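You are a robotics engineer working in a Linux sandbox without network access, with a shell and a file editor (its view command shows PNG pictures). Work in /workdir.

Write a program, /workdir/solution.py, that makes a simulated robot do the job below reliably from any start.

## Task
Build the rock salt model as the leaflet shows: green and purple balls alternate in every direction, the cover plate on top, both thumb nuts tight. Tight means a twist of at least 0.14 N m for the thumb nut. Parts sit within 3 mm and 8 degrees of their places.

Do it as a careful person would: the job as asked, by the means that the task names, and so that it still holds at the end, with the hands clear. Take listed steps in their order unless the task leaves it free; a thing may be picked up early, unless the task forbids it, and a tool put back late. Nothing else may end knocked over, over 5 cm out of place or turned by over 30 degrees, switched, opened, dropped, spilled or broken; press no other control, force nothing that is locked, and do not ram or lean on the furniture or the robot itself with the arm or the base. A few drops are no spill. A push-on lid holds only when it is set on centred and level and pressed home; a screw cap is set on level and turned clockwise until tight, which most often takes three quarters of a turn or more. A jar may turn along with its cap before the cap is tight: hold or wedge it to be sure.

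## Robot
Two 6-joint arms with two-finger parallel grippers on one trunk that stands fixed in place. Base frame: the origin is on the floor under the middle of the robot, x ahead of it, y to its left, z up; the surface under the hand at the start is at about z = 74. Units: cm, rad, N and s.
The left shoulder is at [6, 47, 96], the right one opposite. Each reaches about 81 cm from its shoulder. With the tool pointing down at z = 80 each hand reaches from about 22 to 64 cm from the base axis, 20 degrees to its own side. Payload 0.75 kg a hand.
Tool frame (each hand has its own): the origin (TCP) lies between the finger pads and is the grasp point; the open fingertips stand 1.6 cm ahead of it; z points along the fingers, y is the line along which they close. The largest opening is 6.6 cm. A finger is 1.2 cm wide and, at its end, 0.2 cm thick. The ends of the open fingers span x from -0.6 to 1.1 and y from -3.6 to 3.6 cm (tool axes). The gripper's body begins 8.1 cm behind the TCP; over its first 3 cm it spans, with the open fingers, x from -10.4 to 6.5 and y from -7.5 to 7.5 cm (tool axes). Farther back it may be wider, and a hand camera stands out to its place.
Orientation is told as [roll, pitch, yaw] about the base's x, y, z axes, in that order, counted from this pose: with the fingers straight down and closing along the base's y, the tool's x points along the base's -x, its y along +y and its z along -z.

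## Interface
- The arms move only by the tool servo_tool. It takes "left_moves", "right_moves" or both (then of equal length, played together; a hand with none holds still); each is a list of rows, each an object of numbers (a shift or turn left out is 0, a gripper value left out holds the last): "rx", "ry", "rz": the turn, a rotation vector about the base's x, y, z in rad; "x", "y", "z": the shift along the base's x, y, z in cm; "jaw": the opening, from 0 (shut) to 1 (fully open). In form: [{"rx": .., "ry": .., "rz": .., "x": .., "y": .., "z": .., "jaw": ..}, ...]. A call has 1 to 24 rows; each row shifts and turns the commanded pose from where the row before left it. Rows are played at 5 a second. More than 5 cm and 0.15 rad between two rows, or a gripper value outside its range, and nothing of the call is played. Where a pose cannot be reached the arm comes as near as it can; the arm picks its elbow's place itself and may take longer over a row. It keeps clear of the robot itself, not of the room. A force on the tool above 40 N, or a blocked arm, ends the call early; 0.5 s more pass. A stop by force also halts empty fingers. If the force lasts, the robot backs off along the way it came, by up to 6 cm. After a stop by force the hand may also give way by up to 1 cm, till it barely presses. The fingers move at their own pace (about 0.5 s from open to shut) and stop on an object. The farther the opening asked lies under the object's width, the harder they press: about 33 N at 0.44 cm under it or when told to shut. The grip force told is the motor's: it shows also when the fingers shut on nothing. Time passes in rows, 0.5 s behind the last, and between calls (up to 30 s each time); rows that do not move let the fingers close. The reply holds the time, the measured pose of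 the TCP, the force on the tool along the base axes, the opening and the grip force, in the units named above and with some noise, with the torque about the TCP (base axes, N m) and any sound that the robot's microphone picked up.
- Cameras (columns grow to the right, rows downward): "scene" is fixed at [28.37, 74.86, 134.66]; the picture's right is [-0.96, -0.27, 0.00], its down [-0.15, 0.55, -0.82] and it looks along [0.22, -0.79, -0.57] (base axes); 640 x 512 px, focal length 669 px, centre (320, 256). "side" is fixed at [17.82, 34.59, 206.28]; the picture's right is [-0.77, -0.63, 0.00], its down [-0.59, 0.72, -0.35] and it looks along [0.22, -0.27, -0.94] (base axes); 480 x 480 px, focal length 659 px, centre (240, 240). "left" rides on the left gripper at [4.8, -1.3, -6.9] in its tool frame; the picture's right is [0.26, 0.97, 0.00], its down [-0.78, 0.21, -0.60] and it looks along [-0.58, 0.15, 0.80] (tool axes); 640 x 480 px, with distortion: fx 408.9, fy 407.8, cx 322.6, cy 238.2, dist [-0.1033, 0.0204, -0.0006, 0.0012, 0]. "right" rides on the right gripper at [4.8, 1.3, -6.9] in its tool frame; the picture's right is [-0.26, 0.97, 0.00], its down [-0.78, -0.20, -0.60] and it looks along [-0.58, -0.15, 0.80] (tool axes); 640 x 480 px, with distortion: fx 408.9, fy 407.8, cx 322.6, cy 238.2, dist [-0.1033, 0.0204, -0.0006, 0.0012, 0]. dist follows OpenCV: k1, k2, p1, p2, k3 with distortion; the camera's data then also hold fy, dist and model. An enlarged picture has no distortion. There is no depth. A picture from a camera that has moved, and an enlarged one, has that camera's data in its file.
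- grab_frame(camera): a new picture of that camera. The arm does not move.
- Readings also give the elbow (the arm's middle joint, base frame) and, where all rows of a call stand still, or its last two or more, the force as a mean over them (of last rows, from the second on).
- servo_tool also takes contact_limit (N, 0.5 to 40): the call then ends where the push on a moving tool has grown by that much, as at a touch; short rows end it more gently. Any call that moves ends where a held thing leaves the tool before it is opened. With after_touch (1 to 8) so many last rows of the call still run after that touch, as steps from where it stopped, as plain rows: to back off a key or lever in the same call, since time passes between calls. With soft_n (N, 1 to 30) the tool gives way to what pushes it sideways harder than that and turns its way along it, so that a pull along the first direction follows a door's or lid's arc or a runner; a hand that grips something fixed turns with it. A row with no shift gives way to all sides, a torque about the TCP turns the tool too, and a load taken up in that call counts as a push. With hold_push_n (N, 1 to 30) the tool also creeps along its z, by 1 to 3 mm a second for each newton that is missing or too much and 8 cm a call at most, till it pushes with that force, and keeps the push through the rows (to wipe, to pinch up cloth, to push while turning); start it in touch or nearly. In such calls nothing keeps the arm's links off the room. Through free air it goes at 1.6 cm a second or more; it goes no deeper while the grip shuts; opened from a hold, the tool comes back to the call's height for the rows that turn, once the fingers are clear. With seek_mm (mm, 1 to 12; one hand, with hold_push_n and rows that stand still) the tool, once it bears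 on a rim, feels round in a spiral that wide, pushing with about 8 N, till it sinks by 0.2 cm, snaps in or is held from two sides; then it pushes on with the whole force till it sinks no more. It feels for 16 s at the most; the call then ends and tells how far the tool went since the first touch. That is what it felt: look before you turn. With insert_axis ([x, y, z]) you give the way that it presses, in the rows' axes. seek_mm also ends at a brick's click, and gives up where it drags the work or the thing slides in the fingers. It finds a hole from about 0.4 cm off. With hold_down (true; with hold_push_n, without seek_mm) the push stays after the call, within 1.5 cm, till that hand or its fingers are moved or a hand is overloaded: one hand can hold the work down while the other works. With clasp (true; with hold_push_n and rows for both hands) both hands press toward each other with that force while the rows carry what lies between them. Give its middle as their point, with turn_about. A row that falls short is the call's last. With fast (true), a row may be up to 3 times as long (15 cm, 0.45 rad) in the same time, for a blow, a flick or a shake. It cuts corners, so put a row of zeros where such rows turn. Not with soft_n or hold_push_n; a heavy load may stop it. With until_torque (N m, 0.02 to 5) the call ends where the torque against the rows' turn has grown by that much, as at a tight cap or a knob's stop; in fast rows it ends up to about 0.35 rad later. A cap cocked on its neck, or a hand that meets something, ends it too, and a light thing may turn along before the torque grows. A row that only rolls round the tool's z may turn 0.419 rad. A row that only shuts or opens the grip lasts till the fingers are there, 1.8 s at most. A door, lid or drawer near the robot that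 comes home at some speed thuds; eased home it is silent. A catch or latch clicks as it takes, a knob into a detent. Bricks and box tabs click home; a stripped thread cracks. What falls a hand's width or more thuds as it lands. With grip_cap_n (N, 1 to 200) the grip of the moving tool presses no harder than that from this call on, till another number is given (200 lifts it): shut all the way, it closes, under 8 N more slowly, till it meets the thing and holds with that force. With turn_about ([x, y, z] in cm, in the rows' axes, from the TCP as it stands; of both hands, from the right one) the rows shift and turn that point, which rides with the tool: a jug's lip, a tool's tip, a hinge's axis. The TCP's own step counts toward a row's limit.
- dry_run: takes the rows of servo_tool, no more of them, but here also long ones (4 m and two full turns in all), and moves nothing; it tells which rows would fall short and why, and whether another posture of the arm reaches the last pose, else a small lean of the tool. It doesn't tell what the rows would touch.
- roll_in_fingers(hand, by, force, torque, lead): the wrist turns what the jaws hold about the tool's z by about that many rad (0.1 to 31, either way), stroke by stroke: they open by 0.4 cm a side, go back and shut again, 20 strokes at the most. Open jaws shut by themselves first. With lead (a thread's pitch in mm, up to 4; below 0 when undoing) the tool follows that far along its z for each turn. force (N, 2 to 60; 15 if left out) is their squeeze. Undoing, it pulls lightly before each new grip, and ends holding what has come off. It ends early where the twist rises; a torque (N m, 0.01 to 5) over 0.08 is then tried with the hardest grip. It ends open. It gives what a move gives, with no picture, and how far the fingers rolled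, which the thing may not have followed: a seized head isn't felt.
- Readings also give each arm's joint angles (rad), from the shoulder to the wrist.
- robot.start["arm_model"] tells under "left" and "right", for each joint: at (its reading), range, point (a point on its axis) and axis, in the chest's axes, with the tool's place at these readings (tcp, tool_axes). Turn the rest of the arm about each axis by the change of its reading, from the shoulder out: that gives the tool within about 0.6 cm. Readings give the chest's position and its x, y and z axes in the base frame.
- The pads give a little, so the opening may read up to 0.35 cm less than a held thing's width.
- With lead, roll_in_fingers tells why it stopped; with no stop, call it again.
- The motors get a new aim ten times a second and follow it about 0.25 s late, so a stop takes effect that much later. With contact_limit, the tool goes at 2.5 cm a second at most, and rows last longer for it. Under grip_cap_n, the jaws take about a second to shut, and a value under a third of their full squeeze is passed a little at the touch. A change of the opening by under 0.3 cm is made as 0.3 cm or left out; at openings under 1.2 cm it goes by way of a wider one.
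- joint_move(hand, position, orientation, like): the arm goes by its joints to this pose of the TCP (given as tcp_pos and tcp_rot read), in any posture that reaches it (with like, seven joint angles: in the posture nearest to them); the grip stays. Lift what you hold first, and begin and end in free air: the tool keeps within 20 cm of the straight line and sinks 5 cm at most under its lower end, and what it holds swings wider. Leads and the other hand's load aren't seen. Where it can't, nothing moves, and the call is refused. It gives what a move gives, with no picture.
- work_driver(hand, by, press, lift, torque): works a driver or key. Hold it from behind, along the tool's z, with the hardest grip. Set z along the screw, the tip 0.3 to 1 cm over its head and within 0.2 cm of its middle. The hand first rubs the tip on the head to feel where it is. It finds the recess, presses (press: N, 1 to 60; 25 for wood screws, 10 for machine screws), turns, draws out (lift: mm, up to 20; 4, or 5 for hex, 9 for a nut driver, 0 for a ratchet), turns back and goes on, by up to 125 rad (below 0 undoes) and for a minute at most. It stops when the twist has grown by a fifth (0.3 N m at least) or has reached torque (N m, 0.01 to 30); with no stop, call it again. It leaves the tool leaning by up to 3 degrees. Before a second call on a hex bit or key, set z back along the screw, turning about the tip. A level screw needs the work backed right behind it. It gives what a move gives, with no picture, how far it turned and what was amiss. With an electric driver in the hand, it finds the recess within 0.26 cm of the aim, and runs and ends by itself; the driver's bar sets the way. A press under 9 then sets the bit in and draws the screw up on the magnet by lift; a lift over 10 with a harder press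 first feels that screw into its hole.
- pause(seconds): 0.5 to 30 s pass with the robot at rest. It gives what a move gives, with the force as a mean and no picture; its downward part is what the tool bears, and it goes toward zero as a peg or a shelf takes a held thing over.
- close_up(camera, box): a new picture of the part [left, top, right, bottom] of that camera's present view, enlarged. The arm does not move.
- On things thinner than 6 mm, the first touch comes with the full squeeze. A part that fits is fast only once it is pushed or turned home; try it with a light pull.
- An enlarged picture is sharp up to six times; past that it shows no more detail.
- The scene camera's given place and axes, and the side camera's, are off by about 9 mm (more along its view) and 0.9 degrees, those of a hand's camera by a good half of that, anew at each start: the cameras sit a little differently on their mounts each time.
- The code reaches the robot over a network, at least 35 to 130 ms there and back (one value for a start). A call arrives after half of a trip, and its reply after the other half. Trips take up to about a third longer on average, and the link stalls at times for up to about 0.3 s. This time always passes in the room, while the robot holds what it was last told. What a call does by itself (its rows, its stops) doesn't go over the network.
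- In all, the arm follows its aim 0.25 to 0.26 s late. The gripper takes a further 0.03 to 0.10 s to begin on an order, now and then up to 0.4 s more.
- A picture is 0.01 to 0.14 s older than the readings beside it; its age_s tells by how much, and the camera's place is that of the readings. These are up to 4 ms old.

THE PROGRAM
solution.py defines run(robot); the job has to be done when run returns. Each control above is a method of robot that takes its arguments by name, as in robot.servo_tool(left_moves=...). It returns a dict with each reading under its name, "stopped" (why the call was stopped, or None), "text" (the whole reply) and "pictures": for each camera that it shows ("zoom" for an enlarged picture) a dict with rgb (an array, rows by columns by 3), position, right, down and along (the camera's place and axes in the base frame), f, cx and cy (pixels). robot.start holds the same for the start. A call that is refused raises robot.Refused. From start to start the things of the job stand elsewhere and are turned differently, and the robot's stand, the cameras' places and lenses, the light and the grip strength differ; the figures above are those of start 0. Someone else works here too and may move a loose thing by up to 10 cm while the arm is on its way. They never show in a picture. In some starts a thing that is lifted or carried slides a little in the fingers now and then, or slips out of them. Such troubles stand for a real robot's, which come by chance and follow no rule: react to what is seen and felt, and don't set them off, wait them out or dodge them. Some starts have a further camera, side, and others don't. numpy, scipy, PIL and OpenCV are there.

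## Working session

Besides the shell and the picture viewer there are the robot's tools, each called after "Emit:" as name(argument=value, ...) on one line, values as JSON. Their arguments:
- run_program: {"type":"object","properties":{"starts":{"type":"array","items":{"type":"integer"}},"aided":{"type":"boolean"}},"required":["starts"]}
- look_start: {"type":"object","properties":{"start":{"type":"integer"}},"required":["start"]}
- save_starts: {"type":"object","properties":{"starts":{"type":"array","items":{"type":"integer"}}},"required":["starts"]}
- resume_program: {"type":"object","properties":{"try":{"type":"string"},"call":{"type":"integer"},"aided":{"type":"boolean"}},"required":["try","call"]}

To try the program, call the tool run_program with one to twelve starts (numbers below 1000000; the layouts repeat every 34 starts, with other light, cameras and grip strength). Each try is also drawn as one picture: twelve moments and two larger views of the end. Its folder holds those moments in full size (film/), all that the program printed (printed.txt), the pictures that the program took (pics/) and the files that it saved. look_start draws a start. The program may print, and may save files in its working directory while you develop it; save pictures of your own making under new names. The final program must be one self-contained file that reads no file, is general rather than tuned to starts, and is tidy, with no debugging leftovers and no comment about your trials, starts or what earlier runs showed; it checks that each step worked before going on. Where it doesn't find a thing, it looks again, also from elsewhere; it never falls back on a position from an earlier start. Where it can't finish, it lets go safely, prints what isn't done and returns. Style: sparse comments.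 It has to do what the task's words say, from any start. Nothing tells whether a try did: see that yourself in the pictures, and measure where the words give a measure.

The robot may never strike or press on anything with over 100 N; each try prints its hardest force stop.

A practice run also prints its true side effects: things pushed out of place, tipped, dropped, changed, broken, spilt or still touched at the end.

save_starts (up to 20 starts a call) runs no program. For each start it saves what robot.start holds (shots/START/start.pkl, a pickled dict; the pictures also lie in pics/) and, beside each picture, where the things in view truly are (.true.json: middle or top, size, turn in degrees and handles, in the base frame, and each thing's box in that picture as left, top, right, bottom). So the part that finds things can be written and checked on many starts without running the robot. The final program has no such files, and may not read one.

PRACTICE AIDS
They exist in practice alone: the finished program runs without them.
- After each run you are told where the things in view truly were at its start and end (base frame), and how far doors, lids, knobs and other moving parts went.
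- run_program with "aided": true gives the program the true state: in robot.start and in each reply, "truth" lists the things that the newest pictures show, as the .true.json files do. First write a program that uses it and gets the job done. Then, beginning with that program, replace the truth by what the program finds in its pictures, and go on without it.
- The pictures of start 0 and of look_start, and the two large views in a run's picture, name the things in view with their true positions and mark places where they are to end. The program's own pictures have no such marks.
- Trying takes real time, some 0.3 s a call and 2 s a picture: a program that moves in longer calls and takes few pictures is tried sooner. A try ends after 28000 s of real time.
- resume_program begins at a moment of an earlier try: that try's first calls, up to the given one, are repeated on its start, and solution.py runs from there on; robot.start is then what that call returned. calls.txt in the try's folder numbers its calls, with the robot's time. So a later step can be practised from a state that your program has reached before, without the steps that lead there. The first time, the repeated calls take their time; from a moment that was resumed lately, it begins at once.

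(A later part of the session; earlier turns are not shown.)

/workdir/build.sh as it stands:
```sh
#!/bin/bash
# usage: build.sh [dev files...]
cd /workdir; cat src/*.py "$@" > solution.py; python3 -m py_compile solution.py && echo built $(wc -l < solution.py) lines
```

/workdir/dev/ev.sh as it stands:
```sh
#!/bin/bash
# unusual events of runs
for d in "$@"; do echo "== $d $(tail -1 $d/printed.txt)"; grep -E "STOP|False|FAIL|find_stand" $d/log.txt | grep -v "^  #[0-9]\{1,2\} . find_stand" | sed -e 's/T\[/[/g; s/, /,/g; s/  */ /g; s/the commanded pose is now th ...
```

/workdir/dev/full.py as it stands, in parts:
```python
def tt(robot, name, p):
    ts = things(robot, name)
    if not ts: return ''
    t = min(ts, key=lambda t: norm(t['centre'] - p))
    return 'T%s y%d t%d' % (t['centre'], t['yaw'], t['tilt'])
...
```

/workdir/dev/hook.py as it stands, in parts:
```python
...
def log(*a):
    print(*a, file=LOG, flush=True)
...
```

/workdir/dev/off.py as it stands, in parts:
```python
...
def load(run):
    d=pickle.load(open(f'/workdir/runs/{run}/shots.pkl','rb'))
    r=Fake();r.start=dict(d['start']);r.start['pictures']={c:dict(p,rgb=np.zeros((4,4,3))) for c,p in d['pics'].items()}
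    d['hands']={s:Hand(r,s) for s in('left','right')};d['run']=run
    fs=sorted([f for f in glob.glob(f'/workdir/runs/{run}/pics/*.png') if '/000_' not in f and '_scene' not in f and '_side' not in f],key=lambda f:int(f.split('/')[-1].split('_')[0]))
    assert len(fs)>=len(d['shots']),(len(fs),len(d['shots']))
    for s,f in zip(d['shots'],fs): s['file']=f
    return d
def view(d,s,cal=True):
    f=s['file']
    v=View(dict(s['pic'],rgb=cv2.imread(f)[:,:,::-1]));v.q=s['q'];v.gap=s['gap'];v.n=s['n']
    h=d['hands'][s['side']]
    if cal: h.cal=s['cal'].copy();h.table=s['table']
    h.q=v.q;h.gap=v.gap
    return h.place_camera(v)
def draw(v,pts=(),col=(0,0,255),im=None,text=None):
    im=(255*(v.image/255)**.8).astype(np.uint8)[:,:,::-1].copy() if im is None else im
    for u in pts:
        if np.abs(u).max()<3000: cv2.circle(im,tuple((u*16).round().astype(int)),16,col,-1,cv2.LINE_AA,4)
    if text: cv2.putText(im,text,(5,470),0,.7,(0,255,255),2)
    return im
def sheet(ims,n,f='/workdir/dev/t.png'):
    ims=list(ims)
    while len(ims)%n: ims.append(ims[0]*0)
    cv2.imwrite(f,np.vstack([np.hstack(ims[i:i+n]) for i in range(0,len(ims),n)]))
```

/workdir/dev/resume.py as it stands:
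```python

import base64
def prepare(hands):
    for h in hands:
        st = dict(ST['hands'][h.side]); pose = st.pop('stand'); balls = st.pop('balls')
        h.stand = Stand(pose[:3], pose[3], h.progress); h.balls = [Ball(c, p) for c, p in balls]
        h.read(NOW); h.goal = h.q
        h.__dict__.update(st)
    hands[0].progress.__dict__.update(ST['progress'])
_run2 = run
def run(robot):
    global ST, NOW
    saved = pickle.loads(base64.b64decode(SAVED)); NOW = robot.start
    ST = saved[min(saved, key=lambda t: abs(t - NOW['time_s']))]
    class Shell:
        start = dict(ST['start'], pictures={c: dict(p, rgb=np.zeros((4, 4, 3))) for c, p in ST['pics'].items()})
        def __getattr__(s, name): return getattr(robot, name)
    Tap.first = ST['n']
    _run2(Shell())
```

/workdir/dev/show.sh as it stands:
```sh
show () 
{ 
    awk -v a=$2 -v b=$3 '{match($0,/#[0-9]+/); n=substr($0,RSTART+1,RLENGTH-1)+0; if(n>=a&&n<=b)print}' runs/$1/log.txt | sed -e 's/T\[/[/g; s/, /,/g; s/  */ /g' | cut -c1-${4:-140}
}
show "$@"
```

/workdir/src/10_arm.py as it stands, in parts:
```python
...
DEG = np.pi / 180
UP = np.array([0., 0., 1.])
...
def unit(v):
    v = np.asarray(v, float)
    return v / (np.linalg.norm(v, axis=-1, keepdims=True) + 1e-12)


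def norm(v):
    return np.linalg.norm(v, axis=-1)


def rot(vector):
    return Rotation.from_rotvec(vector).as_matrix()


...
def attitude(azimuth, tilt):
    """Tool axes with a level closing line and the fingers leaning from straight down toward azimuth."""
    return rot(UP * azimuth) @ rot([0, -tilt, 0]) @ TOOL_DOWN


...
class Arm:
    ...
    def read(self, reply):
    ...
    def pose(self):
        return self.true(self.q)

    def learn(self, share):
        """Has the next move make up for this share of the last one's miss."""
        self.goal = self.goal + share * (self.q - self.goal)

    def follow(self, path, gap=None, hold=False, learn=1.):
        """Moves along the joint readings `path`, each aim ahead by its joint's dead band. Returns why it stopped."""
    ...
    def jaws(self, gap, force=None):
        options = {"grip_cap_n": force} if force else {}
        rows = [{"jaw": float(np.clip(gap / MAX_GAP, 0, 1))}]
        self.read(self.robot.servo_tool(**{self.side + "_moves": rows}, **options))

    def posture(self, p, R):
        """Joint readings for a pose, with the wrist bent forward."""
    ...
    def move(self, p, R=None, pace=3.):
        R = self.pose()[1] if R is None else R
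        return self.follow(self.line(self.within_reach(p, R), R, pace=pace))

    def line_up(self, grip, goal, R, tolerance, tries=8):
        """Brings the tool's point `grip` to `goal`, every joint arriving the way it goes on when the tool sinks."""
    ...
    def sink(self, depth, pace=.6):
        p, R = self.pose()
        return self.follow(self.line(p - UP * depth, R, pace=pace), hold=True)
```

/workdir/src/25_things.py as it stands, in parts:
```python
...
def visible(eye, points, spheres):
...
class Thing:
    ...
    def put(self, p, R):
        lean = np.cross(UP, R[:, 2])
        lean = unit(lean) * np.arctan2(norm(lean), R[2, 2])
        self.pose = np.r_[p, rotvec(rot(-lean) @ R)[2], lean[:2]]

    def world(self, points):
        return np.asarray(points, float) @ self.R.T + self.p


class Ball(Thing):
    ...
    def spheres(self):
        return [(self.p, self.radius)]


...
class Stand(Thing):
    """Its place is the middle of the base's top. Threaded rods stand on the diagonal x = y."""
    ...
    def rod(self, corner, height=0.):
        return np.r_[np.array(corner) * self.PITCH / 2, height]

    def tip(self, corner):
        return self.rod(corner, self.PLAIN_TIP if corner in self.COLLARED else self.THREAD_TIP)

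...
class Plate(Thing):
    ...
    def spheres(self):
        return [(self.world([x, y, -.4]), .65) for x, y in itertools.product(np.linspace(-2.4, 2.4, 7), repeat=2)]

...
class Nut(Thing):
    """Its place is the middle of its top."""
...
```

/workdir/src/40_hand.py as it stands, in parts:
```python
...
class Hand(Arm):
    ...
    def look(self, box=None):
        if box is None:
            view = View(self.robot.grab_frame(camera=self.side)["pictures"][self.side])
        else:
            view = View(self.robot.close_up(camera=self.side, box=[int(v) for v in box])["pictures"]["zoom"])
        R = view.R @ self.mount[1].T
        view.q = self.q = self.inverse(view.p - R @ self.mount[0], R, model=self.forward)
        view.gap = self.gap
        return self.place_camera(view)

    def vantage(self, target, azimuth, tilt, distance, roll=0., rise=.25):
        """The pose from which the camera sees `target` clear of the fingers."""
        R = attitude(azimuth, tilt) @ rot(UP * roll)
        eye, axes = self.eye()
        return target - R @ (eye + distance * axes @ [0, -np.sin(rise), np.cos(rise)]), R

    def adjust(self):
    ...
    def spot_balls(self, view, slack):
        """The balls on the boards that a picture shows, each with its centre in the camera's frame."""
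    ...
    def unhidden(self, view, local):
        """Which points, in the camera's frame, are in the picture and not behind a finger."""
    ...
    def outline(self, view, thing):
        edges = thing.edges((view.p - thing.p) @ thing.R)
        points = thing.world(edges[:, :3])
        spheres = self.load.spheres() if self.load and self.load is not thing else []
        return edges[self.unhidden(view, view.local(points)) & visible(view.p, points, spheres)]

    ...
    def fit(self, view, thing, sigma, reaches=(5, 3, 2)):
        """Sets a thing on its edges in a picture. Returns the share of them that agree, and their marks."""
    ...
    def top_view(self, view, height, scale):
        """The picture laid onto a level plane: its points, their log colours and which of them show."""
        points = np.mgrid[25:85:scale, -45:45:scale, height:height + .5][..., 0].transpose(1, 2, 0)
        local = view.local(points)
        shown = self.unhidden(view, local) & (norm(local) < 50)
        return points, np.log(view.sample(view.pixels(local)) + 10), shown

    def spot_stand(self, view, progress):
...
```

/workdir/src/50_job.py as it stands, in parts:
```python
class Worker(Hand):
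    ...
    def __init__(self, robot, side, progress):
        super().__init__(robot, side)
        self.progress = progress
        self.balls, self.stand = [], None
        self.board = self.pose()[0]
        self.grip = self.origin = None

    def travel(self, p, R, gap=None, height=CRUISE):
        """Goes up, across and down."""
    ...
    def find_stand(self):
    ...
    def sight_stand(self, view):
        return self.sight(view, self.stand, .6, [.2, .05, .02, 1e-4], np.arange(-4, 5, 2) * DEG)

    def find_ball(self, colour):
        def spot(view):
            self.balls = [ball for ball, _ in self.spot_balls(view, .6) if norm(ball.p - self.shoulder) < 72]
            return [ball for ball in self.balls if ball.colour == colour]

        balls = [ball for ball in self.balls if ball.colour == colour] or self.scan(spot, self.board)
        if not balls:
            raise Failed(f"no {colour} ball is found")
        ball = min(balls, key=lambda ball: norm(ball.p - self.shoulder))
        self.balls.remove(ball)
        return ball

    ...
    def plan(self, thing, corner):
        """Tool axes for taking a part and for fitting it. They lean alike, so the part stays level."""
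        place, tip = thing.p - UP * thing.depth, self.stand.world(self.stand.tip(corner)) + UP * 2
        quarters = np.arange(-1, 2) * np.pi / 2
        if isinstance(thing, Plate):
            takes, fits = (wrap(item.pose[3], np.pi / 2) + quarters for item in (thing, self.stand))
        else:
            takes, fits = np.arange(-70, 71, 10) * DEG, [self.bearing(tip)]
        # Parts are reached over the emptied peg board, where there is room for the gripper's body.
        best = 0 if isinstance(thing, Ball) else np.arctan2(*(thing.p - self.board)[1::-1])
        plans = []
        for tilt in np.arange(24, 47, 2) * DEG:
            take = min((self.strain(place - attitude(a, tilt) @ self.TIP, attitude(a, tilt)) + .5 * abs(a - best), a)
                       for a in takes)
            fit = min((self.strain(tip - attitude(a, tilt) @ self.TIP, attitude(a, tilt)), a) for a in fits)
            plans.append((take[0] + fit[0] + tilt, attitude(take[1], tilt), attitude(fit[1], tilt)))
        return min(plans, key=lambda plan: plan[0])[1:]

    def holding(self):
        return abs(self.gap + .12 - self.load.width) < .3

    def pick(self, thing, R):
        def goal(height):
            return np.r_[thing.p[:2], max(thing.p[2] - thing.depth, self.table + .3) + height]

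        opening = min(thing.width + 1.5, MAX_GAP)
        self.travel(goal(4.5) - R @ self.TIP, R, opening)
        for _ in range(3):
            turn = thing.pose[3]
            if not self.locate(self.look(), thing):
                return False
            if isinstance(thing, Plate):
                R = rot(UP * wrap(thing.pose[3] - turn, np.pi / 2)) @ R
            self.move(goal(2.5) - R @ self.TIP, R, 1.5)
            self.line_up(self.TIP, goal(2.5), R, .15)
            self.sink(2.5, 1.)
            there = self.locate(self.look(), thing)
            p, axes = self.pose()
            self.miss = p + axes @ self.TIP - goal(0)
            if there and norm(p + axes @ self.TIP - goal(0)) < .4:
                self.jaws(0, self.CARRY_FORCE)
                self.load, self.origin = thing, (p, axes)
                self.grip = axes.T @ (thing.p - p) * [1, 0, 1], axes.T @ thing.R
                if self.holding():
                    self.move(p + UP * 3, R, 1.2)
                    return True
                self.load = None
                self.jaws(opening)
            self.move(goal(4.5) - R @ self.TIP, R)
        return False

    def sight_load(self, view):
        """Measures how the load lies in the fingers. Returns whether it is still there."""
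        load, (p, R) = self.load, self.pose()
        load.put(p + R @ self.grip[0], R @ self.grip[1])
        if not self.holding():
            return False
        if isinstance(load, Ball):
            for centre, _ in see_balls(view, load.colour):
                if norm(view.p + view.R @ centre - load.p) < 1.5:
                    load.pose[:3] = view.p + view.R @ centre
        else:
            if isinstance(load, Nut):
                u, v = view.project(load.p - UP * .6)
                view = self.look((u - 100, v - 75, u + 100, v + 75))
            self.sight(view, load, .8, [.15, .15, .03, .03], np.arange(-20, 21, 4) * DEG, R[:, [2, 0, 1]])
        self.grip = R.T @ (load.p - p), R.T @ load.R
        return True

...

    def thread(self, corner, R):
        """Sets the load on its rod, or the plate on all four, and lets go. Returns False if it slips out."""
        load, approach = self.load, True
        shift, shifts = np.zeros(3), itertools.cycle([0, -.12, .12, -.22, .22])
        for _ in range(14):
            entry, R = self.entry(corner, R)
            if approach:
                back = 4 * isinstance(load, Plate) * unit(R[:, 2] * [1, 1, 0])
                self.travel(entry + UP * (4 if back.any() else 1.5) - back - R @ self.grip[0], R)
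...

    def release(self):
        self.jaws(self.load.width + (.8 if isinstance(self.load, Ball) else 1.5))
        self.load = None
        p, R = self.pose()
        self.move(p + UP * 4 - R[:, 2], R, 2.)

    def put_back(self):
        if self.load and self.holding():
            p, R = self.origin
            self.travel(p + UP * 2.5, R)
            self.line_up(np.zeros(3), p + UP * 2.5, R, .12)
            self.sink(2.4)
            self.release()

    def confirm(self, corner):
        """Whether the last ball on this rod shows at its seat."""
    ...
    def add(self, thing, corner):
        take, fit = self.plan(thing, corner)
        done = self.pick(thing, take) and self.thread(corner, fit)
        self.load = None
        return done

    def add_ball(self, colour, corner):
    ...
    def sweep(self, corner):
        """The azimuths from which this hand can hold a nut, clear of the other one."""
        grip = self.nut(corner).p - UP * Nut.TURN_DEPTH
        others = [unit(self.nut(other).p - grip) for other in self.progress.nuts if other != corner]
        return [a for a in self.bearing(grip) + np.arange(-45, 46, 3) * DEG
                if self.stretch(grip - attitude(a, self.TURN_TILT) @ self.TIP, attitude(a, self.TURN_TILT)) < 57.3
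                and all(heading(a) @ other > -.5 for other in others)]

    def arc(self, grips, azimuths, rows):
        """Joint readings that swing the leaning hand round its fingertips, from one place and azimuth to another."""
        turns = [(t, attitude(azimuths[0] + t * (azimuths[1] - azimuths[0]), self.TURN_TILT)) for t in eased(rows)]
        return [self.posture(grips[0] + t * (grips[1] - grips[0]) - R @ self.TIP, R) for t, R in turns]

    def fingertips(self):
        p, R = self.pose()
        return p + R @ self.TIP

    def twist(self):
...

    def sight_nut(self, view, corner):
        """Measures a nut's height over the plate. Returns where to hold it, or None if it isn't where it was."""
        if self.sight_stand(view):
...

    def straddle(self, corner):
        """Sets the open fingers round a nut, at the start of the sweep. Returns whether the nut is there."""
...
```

```bash
cd /workdir
python3 - <<'E'
exec(open('dev/off.py').read())
ims=[]
for run,ns in (('026_start116',(374,385,387,389)),('026_start101',(287,295,305,317))):
    d=load(run)
    for s in d['shots']:
        if s['n'] in ns: ims.append(draw(view(d,s),text=str(s['n'])))
sheet([cv2.resize(i,None,fx=.55,fy=.55,interpolation=cv2.INTER_AREA) for i in ims],4)
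E
```

```text
(no output)
```

View /workdir/dev/t.png

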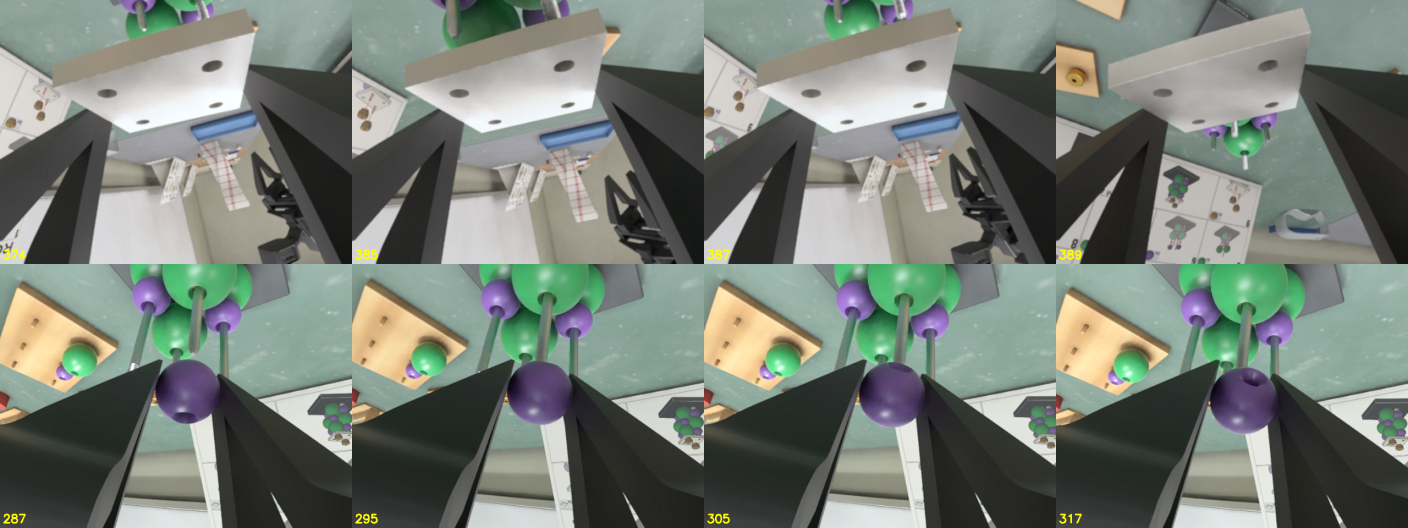

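```bash
cd /workdir; python3 - <<'E'
def sub(f,a,b):
    s=open(f).read(); assert s.count(a)==1,(f,a,s.count(a)); open(f,'w').write(s.replace(a,b))
f='src/50_job.py'; h='src/40_hand.py'
sub(f,"return abs(self.gap + .12 - self.load.width) < .3","return .7 * self.load.width < self.gap < self.load.width + .2")
sub(f,'''            self.balls = [ball for ball, _ in self.spot_balls(view, .6) if norm(ball.p - self.shoulder) < 72]
''','''            self.balls = [ball for ball, _ in self.spot_balls(view, .6)
                          if norm(ball.p - self.shoulder) < 72 and norm((ball.p - self.stand.p)[:2]) > 5]
''')
s=open(f).read()
a=s.index('    def thread('); b=s.index('    def release(')
s=s[:a]+'''    def hover(self, corner, R, shift):
        """Holds the load just over its rod. Returns whether it, and the stand, are as expected."""
        for gap, back in [(3, 0), (.55, 0)]:
            pass

    def insert(self, entry):
        """Lowers the load onto the tip, step by step as it goes in. Returns whether it is on."""
        load = self.load
        room = Nut.FREE if isinstance(load, Nut) else 1.
        for _ in range(3):
            self.sink(load.p[2] - entry[2] + room + .1, .4)
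            if not self.sight_load(self.look()):
                return False
            self.miss = load.p - entry
            off, depth = (entry - load.p) * [1, 1, 0], entry[2] - load.p[2]
            if depth > .6 * room and norm(off) < .6:
                return True
            if depth < .12 or norm(off) > .6:
                return False
            if norm(off) > .25:
                self.move(self.pose()[0] + off, pace=.5)
        return False

    def thread(self, corner, R):
        """Sets the load on its rod, or the plate on all four, and lets go. Returns whether that worked."""
        load, approach, pushes = self.load, True, 0
        shift, shifts = np.zeros(3), itertools.cycle([0, -.12, .12, -.22, .22])
        for _ in range(14):
            entry, R = self.entry(corner, R)
            if approach:
                back = 4 * isinstance(load, Plate) * unit(R[:, 2] * [1, 1, 0])
                self.travel(entry + UP * (3 if back.any() else 1.5) - back - R @ self.grip[0], R)
                view = self.look()
                if not self.sight_load(view):
                    return False
                if isinstance(load, Plate):
                    if self.stand_moved(view):
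                        return False
                elif not self.sight_stand(view):
                    self.find_stand()
                    continue
                entry, R = self.entry(corner, R)
                self.move(entry + UP * 1.5 - R @ self.grip[0], R, 1.5)
            self.move(entry + shift + UP * .55 - R @ self.grip[0], R, 1.)
            self.line_up(self.grip[0], entry + shift + UP * .55, R, .12 if isinstance(load, Ball) else .08)
            view = self.look()
            if not self.sight_load(view):
                return False
            approach = not (isinstance(load, Plate) or self.sight_stand(view))
            entry = self.entry(corner, R)[0]
            self.miss = load.p - entry
            if approach or norm((load.p - entry - shift)[:2]) > (.2 if isinstance(load, Ball) else .13):
                continue
            if self.insert(entry):
                if not isinstance(load, Nut):
                    self.sink(load.p[2] - self.stand.p[2] - (10.3 if isinstance(load, Ball) else Stand.PLATE_TOP))
                self.release()
                return True
            shift, pushes = next(shifts) * unit(R[:, 2] * [1, 1, 0]), pushes + 1
            self.move(self.pose()[0] + UP * 2.5, R, 1.)
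            if not self.holding() or pushes == (2 if isinstance(load, Ball) else 6):
                break
        return False

'''+s[b:]
a=s.index('    def hover('); b=s.index('    def insert(')
s=s[:a]+s[b:]
open(f,'w').write(s)
sub(f,'''    def find_ball(''','''    def stand_moved(self, view):
        """Whether the little that shows of the stand speaks against its known place."""
        stand = Stand(self.stand.p, self.stand.pose[3], self.progress)
        return len(self.outline(view, stand)) > 20 and self.fit(view, stand, [.2, .05, .02, 1e-4], (8, 4, 2))[0] < .3

    def find_ball(''')
sub(f,'''        done = self.pick(thing, take) and self.thread(corner, fit)
        self.load = None
        return done
''','''        if isinstance(thing, Plate):
            # The plate will hide the stand, so the stand is sighted first, from the same posture.
            for _ in range(2):
                self.travel(self.stand.world(self.stand.tip(corner)) + UP * 1.8 - fit @ self.TIP, fit)
                if self.sight_stand(self.look()):
                    break
                self.find_stand()
        done = self.pick(thing, take) and self.thread(corner, fit)
        self.put_back()
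        return done
''')
sub(f,'''            self.sink(2.4)
            self.release()
''','''            self.sink(2.4)
            self.release()
        self.load = None
''')
sub(f,'''        load, (p, R) = self.load, self.pose()
        load.put(p + R @ self.grip[0], R @ self.grip[1])
        if not''','''        load, (p, R) = self.load, self.pose()
        if not''')
sub(f,"        self.grip = self.origin = None\n","        self.origin = None\n")
sub(h,"        self.load = None\n","        self.load = self.grip = None\n")
sub(h,'''        view.gap = self.gap
''','''        view.gap = self.gap
        if self.load:
            p, R = self.pose()
            self.load.put(p + R @ self.grip[0], R @ self.grip[1])
''')
sub(h,'''    def vantage(self, target, azimuth, tilt, distance, roll=0., rise=.25):
        """The pose from which the camera sees `target` clear of the fingers."""
        R = attitude(azimuth, tilt) @ rot(UP * roll)
        eye, axes = self.eye()
        return target - R @ (eye + distance * axes @ [0, -np.sin(rise), np.cos(rise)]), R
''','''    def vantage(self, target, azimuth, tilt, distance, roll=0.):
        """The pose from which the camera sees `target` clear of the fingers and their load."""
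        R = attitude(azimuth, tilt) @ rot(UP * roll)
        eye, axes = self.eye()
        return target - R @ (eye + distance * axes @ unit([.4 * self.sign if self.load else 0, -.255, 1])), R
''')
sub(h,'''        shown = self.unhidden(view, local) & (norm(local) < 50)
''','''        shown = self.unhidden(view, local) & (norm(local) < 50)
        shown &= visible(view.p, points, self.load.spheres() if self.load else [])
''')
E
grep -n "CHECK . \(tighten\|add_nut\)\|tighten (True" runs/026_start127/log.txt
cat > dev/e9.py <<'E'

def build(hands, progress):
    h = hands[0]; c = (1, 1); progress.nuts[c] = 1.42
    h.straddle(c); sw = h.sweep(c); a, b = max(sw), min(sw)
    h.learn(1); g = h.fingertips() - UP * .25; at = a
    for step, force in [(6, 0), (6, 0), (6, 0), (6, 200), (6, 0), (6, 200), (8.3, 0), (8.3, 200), (8.3, 0), (8.3, 200), (3, 0), (3, 200), (3, 0), (3, 200), (1.5, 0), (1.5, 200), (6, 10), (6, 0), (6, 15)]:
        h.follow(h.arc([g, g], [at, a + 7 * DEG], 16) + h.arc([g, g], [a + 7 * DEG, a], 5), learn=0)
        place = h.sight_nut(h.look(), c); miss = h.fingertips() - place
        if force: h.jaws(0, force)
        at = a - 45 * DEG
        Rs = [attitude(x, h.TURN_TILT) for x in np.linspace(a, at, int(45 / step) + 1)[1:]]
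        h.follow([h.posture(g - R @ h.TIP, R) for R in Rs], learn=0)
        tw = [h.twist()]; yaw = [np.arctan2(*h.pose()[1][1::-1, 1]) / DEG]; gf = h.reply['left_grip_force']
        for k in range(3):
            h.read(h.robot.pause(seconds=.5)); tw.append(h.twist()); yaw.append(np.arctan2(*h.pose()[1][1::-1, 1]) / DEG)
        log('X', step, 'g %.0f' % gf, np.round(np.array(tw) * 100).astype(int), np.array(yaw), miss, tt(h.robot, 'nut', g))
        if force: h.jaws(Nut.width + 2)
        g = g - .5 * miss
    h.move(h.pose()[0] + UP * 4)
E
```

```text
177:#380 CHECK r add_nut ((1, 1),)
189:#410 CHECK l tighten ((1, 1),)
232:  #776 l tighten (True, 'T[53.4, 3.4, 87.4] y155 t0')
233:#777 CHECK r add_nut ((-1, -1),)
257:#854 CHECK r tighten ((-1, -1),)
289:  #1122 r tighten (True, 'T[50.3, -0.3, 87.4] y59 t0')
```

```bash
cd /workdir; python3 dev/mkres.py 026_start127:777 && ./build.sh dev/hook.py dev/full.py dev/st.py dev/resume.py dev/e9.py
```

```text
built 1543 lines
```

Emit:
resume_program(try="026_start127", call=777, aided=true)

```text
start 127: the program ran to its end; ended at 1502 s after 142 calls; force stops 0; side effects: none; picture: runs/027_start127/film.png
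truly, at the start (base frame, cm): sodium ball middle [48.9, -18.2, 76.3], turned -87.0 degrees; sodium ball middle [43.1, -24.5, 76.3], turned -87.0 degrees; chloride ball middle [49.3, -24.2, 77.2], turned -87.0 degrees; chloride ball middle [48.6, -12.2, 77.2], turned -87.0 degrees; sodium ball middle [42.4, -12.5, 76.3], turned -87.0 degrees; sodium ball middle [42.1, 14.8, 76.3], turned -125.0 degrees; chloride ball middle [42.7, -18.5, 77.2], turned -87.0 degrees; chloride ball middle [45.6, 19.7, 77.2], turned -125.0 degrees; sodium ball middle [37.0, 18.3, 76.3], turned -125.0 degrees; sodium ball middle [40.5, 23.3, 76.3], turned -125.0 degrees; chloride ball middle [49.0, 24.6, 77.2], turned -125.0 degrees; chloride ball middle [43.9, 28.2, 77.2], turned -125.0 degrees; cover plate middle [60.6, -20.1, 76.0], turned -77.0 degrees; thumb nut middle [59.2, -13.9, 75.5], turned 103.0 degrees; thumb nut middle [62.1, -26.4, 75.5], turned 103.0 degrees; peg board middle [45.8, -18.4, 75.1], turned -87.0 degrees
truly, at the end (base frame, cm): sodium ball middle [53.7, 0.1, 83.9], turned -36.0 degrees; sodium ball middle [53.6, 0.0, 77.8], turned -34.0 degrees; chloride ball middle [53.7, 0.1, 80.8], turned -36.0 degrees; chloride ball middle [50.3, -0.2, 83.9], turned -36.0 degrees; sodium ball middle [50.3, -0.2, 80.9], turned -36.0 degrees; sodium ball middle [50.0, 3.1, 83.9], turned -162.0 degrees; chloride ball middle [50.3, -0.2, 77.8], turned -33.0 degrees; chloride ball middle [50.1, 3.1, 80.8], turned -164.0 degrees; sodium ball middle [53.4, 3.4, 80.9], turned -162.0 degrees; sodium ball middle [50.0, 3.1, 77.8], turned -168.0 degrees; chloride ball middle [53.4, 3.4, 83.9], turned -164.0 degrees; chloride ball middle [53.3, 3.4, 77.8], turned -173.0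 degrees; cover plate middle [51.8, 1.6, 86.3], turned 4.0 degrees; thumb nut middle [59.2, -13.9, 75.5], turned 103.0 degrees; thumb nut middle [53.4, 3.4, 87.4], turned 152.0 degrees; lattice stand middle [51.9, 1.6, 80.9], turned -85.0 degrees
The rock salt model is built.
```

```bash
cd /workdir; grep -E "^X|STOP" runs/027_start127/log.txt | sed 's/  */ /g'
```

```text
X 6 g 0 [6 6 6 7] [47.58 47.64 47.64 47.64] [-0.05 0.01 0.03] T[53.4, 3.4, 87.4] y155 t0
X 6 g 0 [5 8 5 5] [47.78 47.67 47.67 47.67] [ 0.03 0.02 -0.14] T[53.4, 3.4, 87.4] y155 t0
X 6 g 0 [4 5 5 1] [47.43 47.52 47.52 47.52] [-0.03 0.04 0.11] T[53.4, 3.4, 87.4] y155 t0
X 6 g 23 [13 1 -2 -2] [47.41 47.37 47.37 47.49] [ 0.11 -0.06 -0.02] T[53.4, 3.4, 87.4] y154 t0
X 6 g 0 [2 5 2 7] [47.66 47.67 47.67 47.67] [-0.06 0.07 -0.01] T[53.4, 3.4, 87.4] y154 t0
X 6 g 23 [13 13 9 12] [47.37 47.34 47.37 47.37] [-0.03 0.07 -0.01] T[53.4, 3.4, 87.4] y154 t0
X 8.3 g 0 [5 3 3 1] [47.49 47.53 47.53 47.53] [0.09 0.05 0.1 ] T[53.4, 3.4, 87.4] y154 t0
X 8.3 g 23 [18 7 6 -2] [47.48 47.34 47.34 47.34] [-0.11 -0.01 -0.02] T[53.4, 3.4, 87.4] y154 t0
X 8.3 g 0 [ 3 -1 2 1] [47.36 47.34 47.34 47.41] [-0.05 -0.04 0.03] T[53.4, 3.4, 87.4] y154 t0
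X 8.3 g 23 [15 12 9 11] [47.5 47.47 47.45 47.45] [ 0.08 -0.09 0.08] T[53.4, 3.4, 87.4] y153 t0
X 3 g 0 [4 6 3 2] [47.66 47.62 47.61 47.61] [-0.07 0.02 -0.02] T[53.4, 3.4, 87.4] y153 t0
X 3 g 23 [16 6 -2 7] [47.5 47.5 47.46 47.46] [ 0.04 -0.04 0.07] T[53.4, 3.4, 87.4] y153 t0
X 3 g 0 [4 4 6 4] [47.42 47.5 47.5 47.5 ] [-0.05 0.02 -0.07] T[53.4, 3.4, 87.4] y153 t0
X 3 g 22 [19 8 7 4] [47.54 47.65 47.57 47.57] [ 0.12 -0.06 -0.01] T[53.4, 3.4, 87.4] y152 t0
X 1.5 g 0 [3 7 6 5] [47.66 47.6 47.6 47.6 ] [-0.06 0.02 0.02] T[53.4, 3.4, 87.4] y152 t0
X 1.5 g 23 [16 5 9 4] [47.58 47.32 47.43 47.43] [-0.05 -0.1 -0.01] T[53.4, 3.4, 87.4] y152 t0
X 6 g 9 [ 5 -1 2 -4] [47.34 47.35 47.35 47.41] [ 0.04 -0.19 0.07] T[53.4, 3.4, 87.4] y152 t0
X 6 g 0 [5 3 4 4] [47.46 47.52 47.52 47.52] [-0.04 -0.01 0.02] T[53.4, 3.4, 87.4] y152 t0
X 6 g 14 [11 -3 5 2] [47.3 47.22 47.22 47.22] [ 0.02 -0.04 0. ] T[53.4, 3.4, 87.4] y152 t0
```

```bash
cd /workdir; ls; wc -l src/*.py; cat build.sh
```

```text
__pycache__
build.sh
dev
pics
runs
shots
solution.py
src
start0
  244 src/10_arm.py
   74 src/20_view.py
  203 src/25_things.py
   76 src/30_balls.py
  274 src/40_hand.py
  540 src/50_job.py
 1411 total
#!/bin/bash
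# usage: build.sh [dev files...]
cd /workdir; cat src/*.py "$@" > solution.py; python3 -m py_compile solution.py && echo built $(wc -l < solution.py) lines
```

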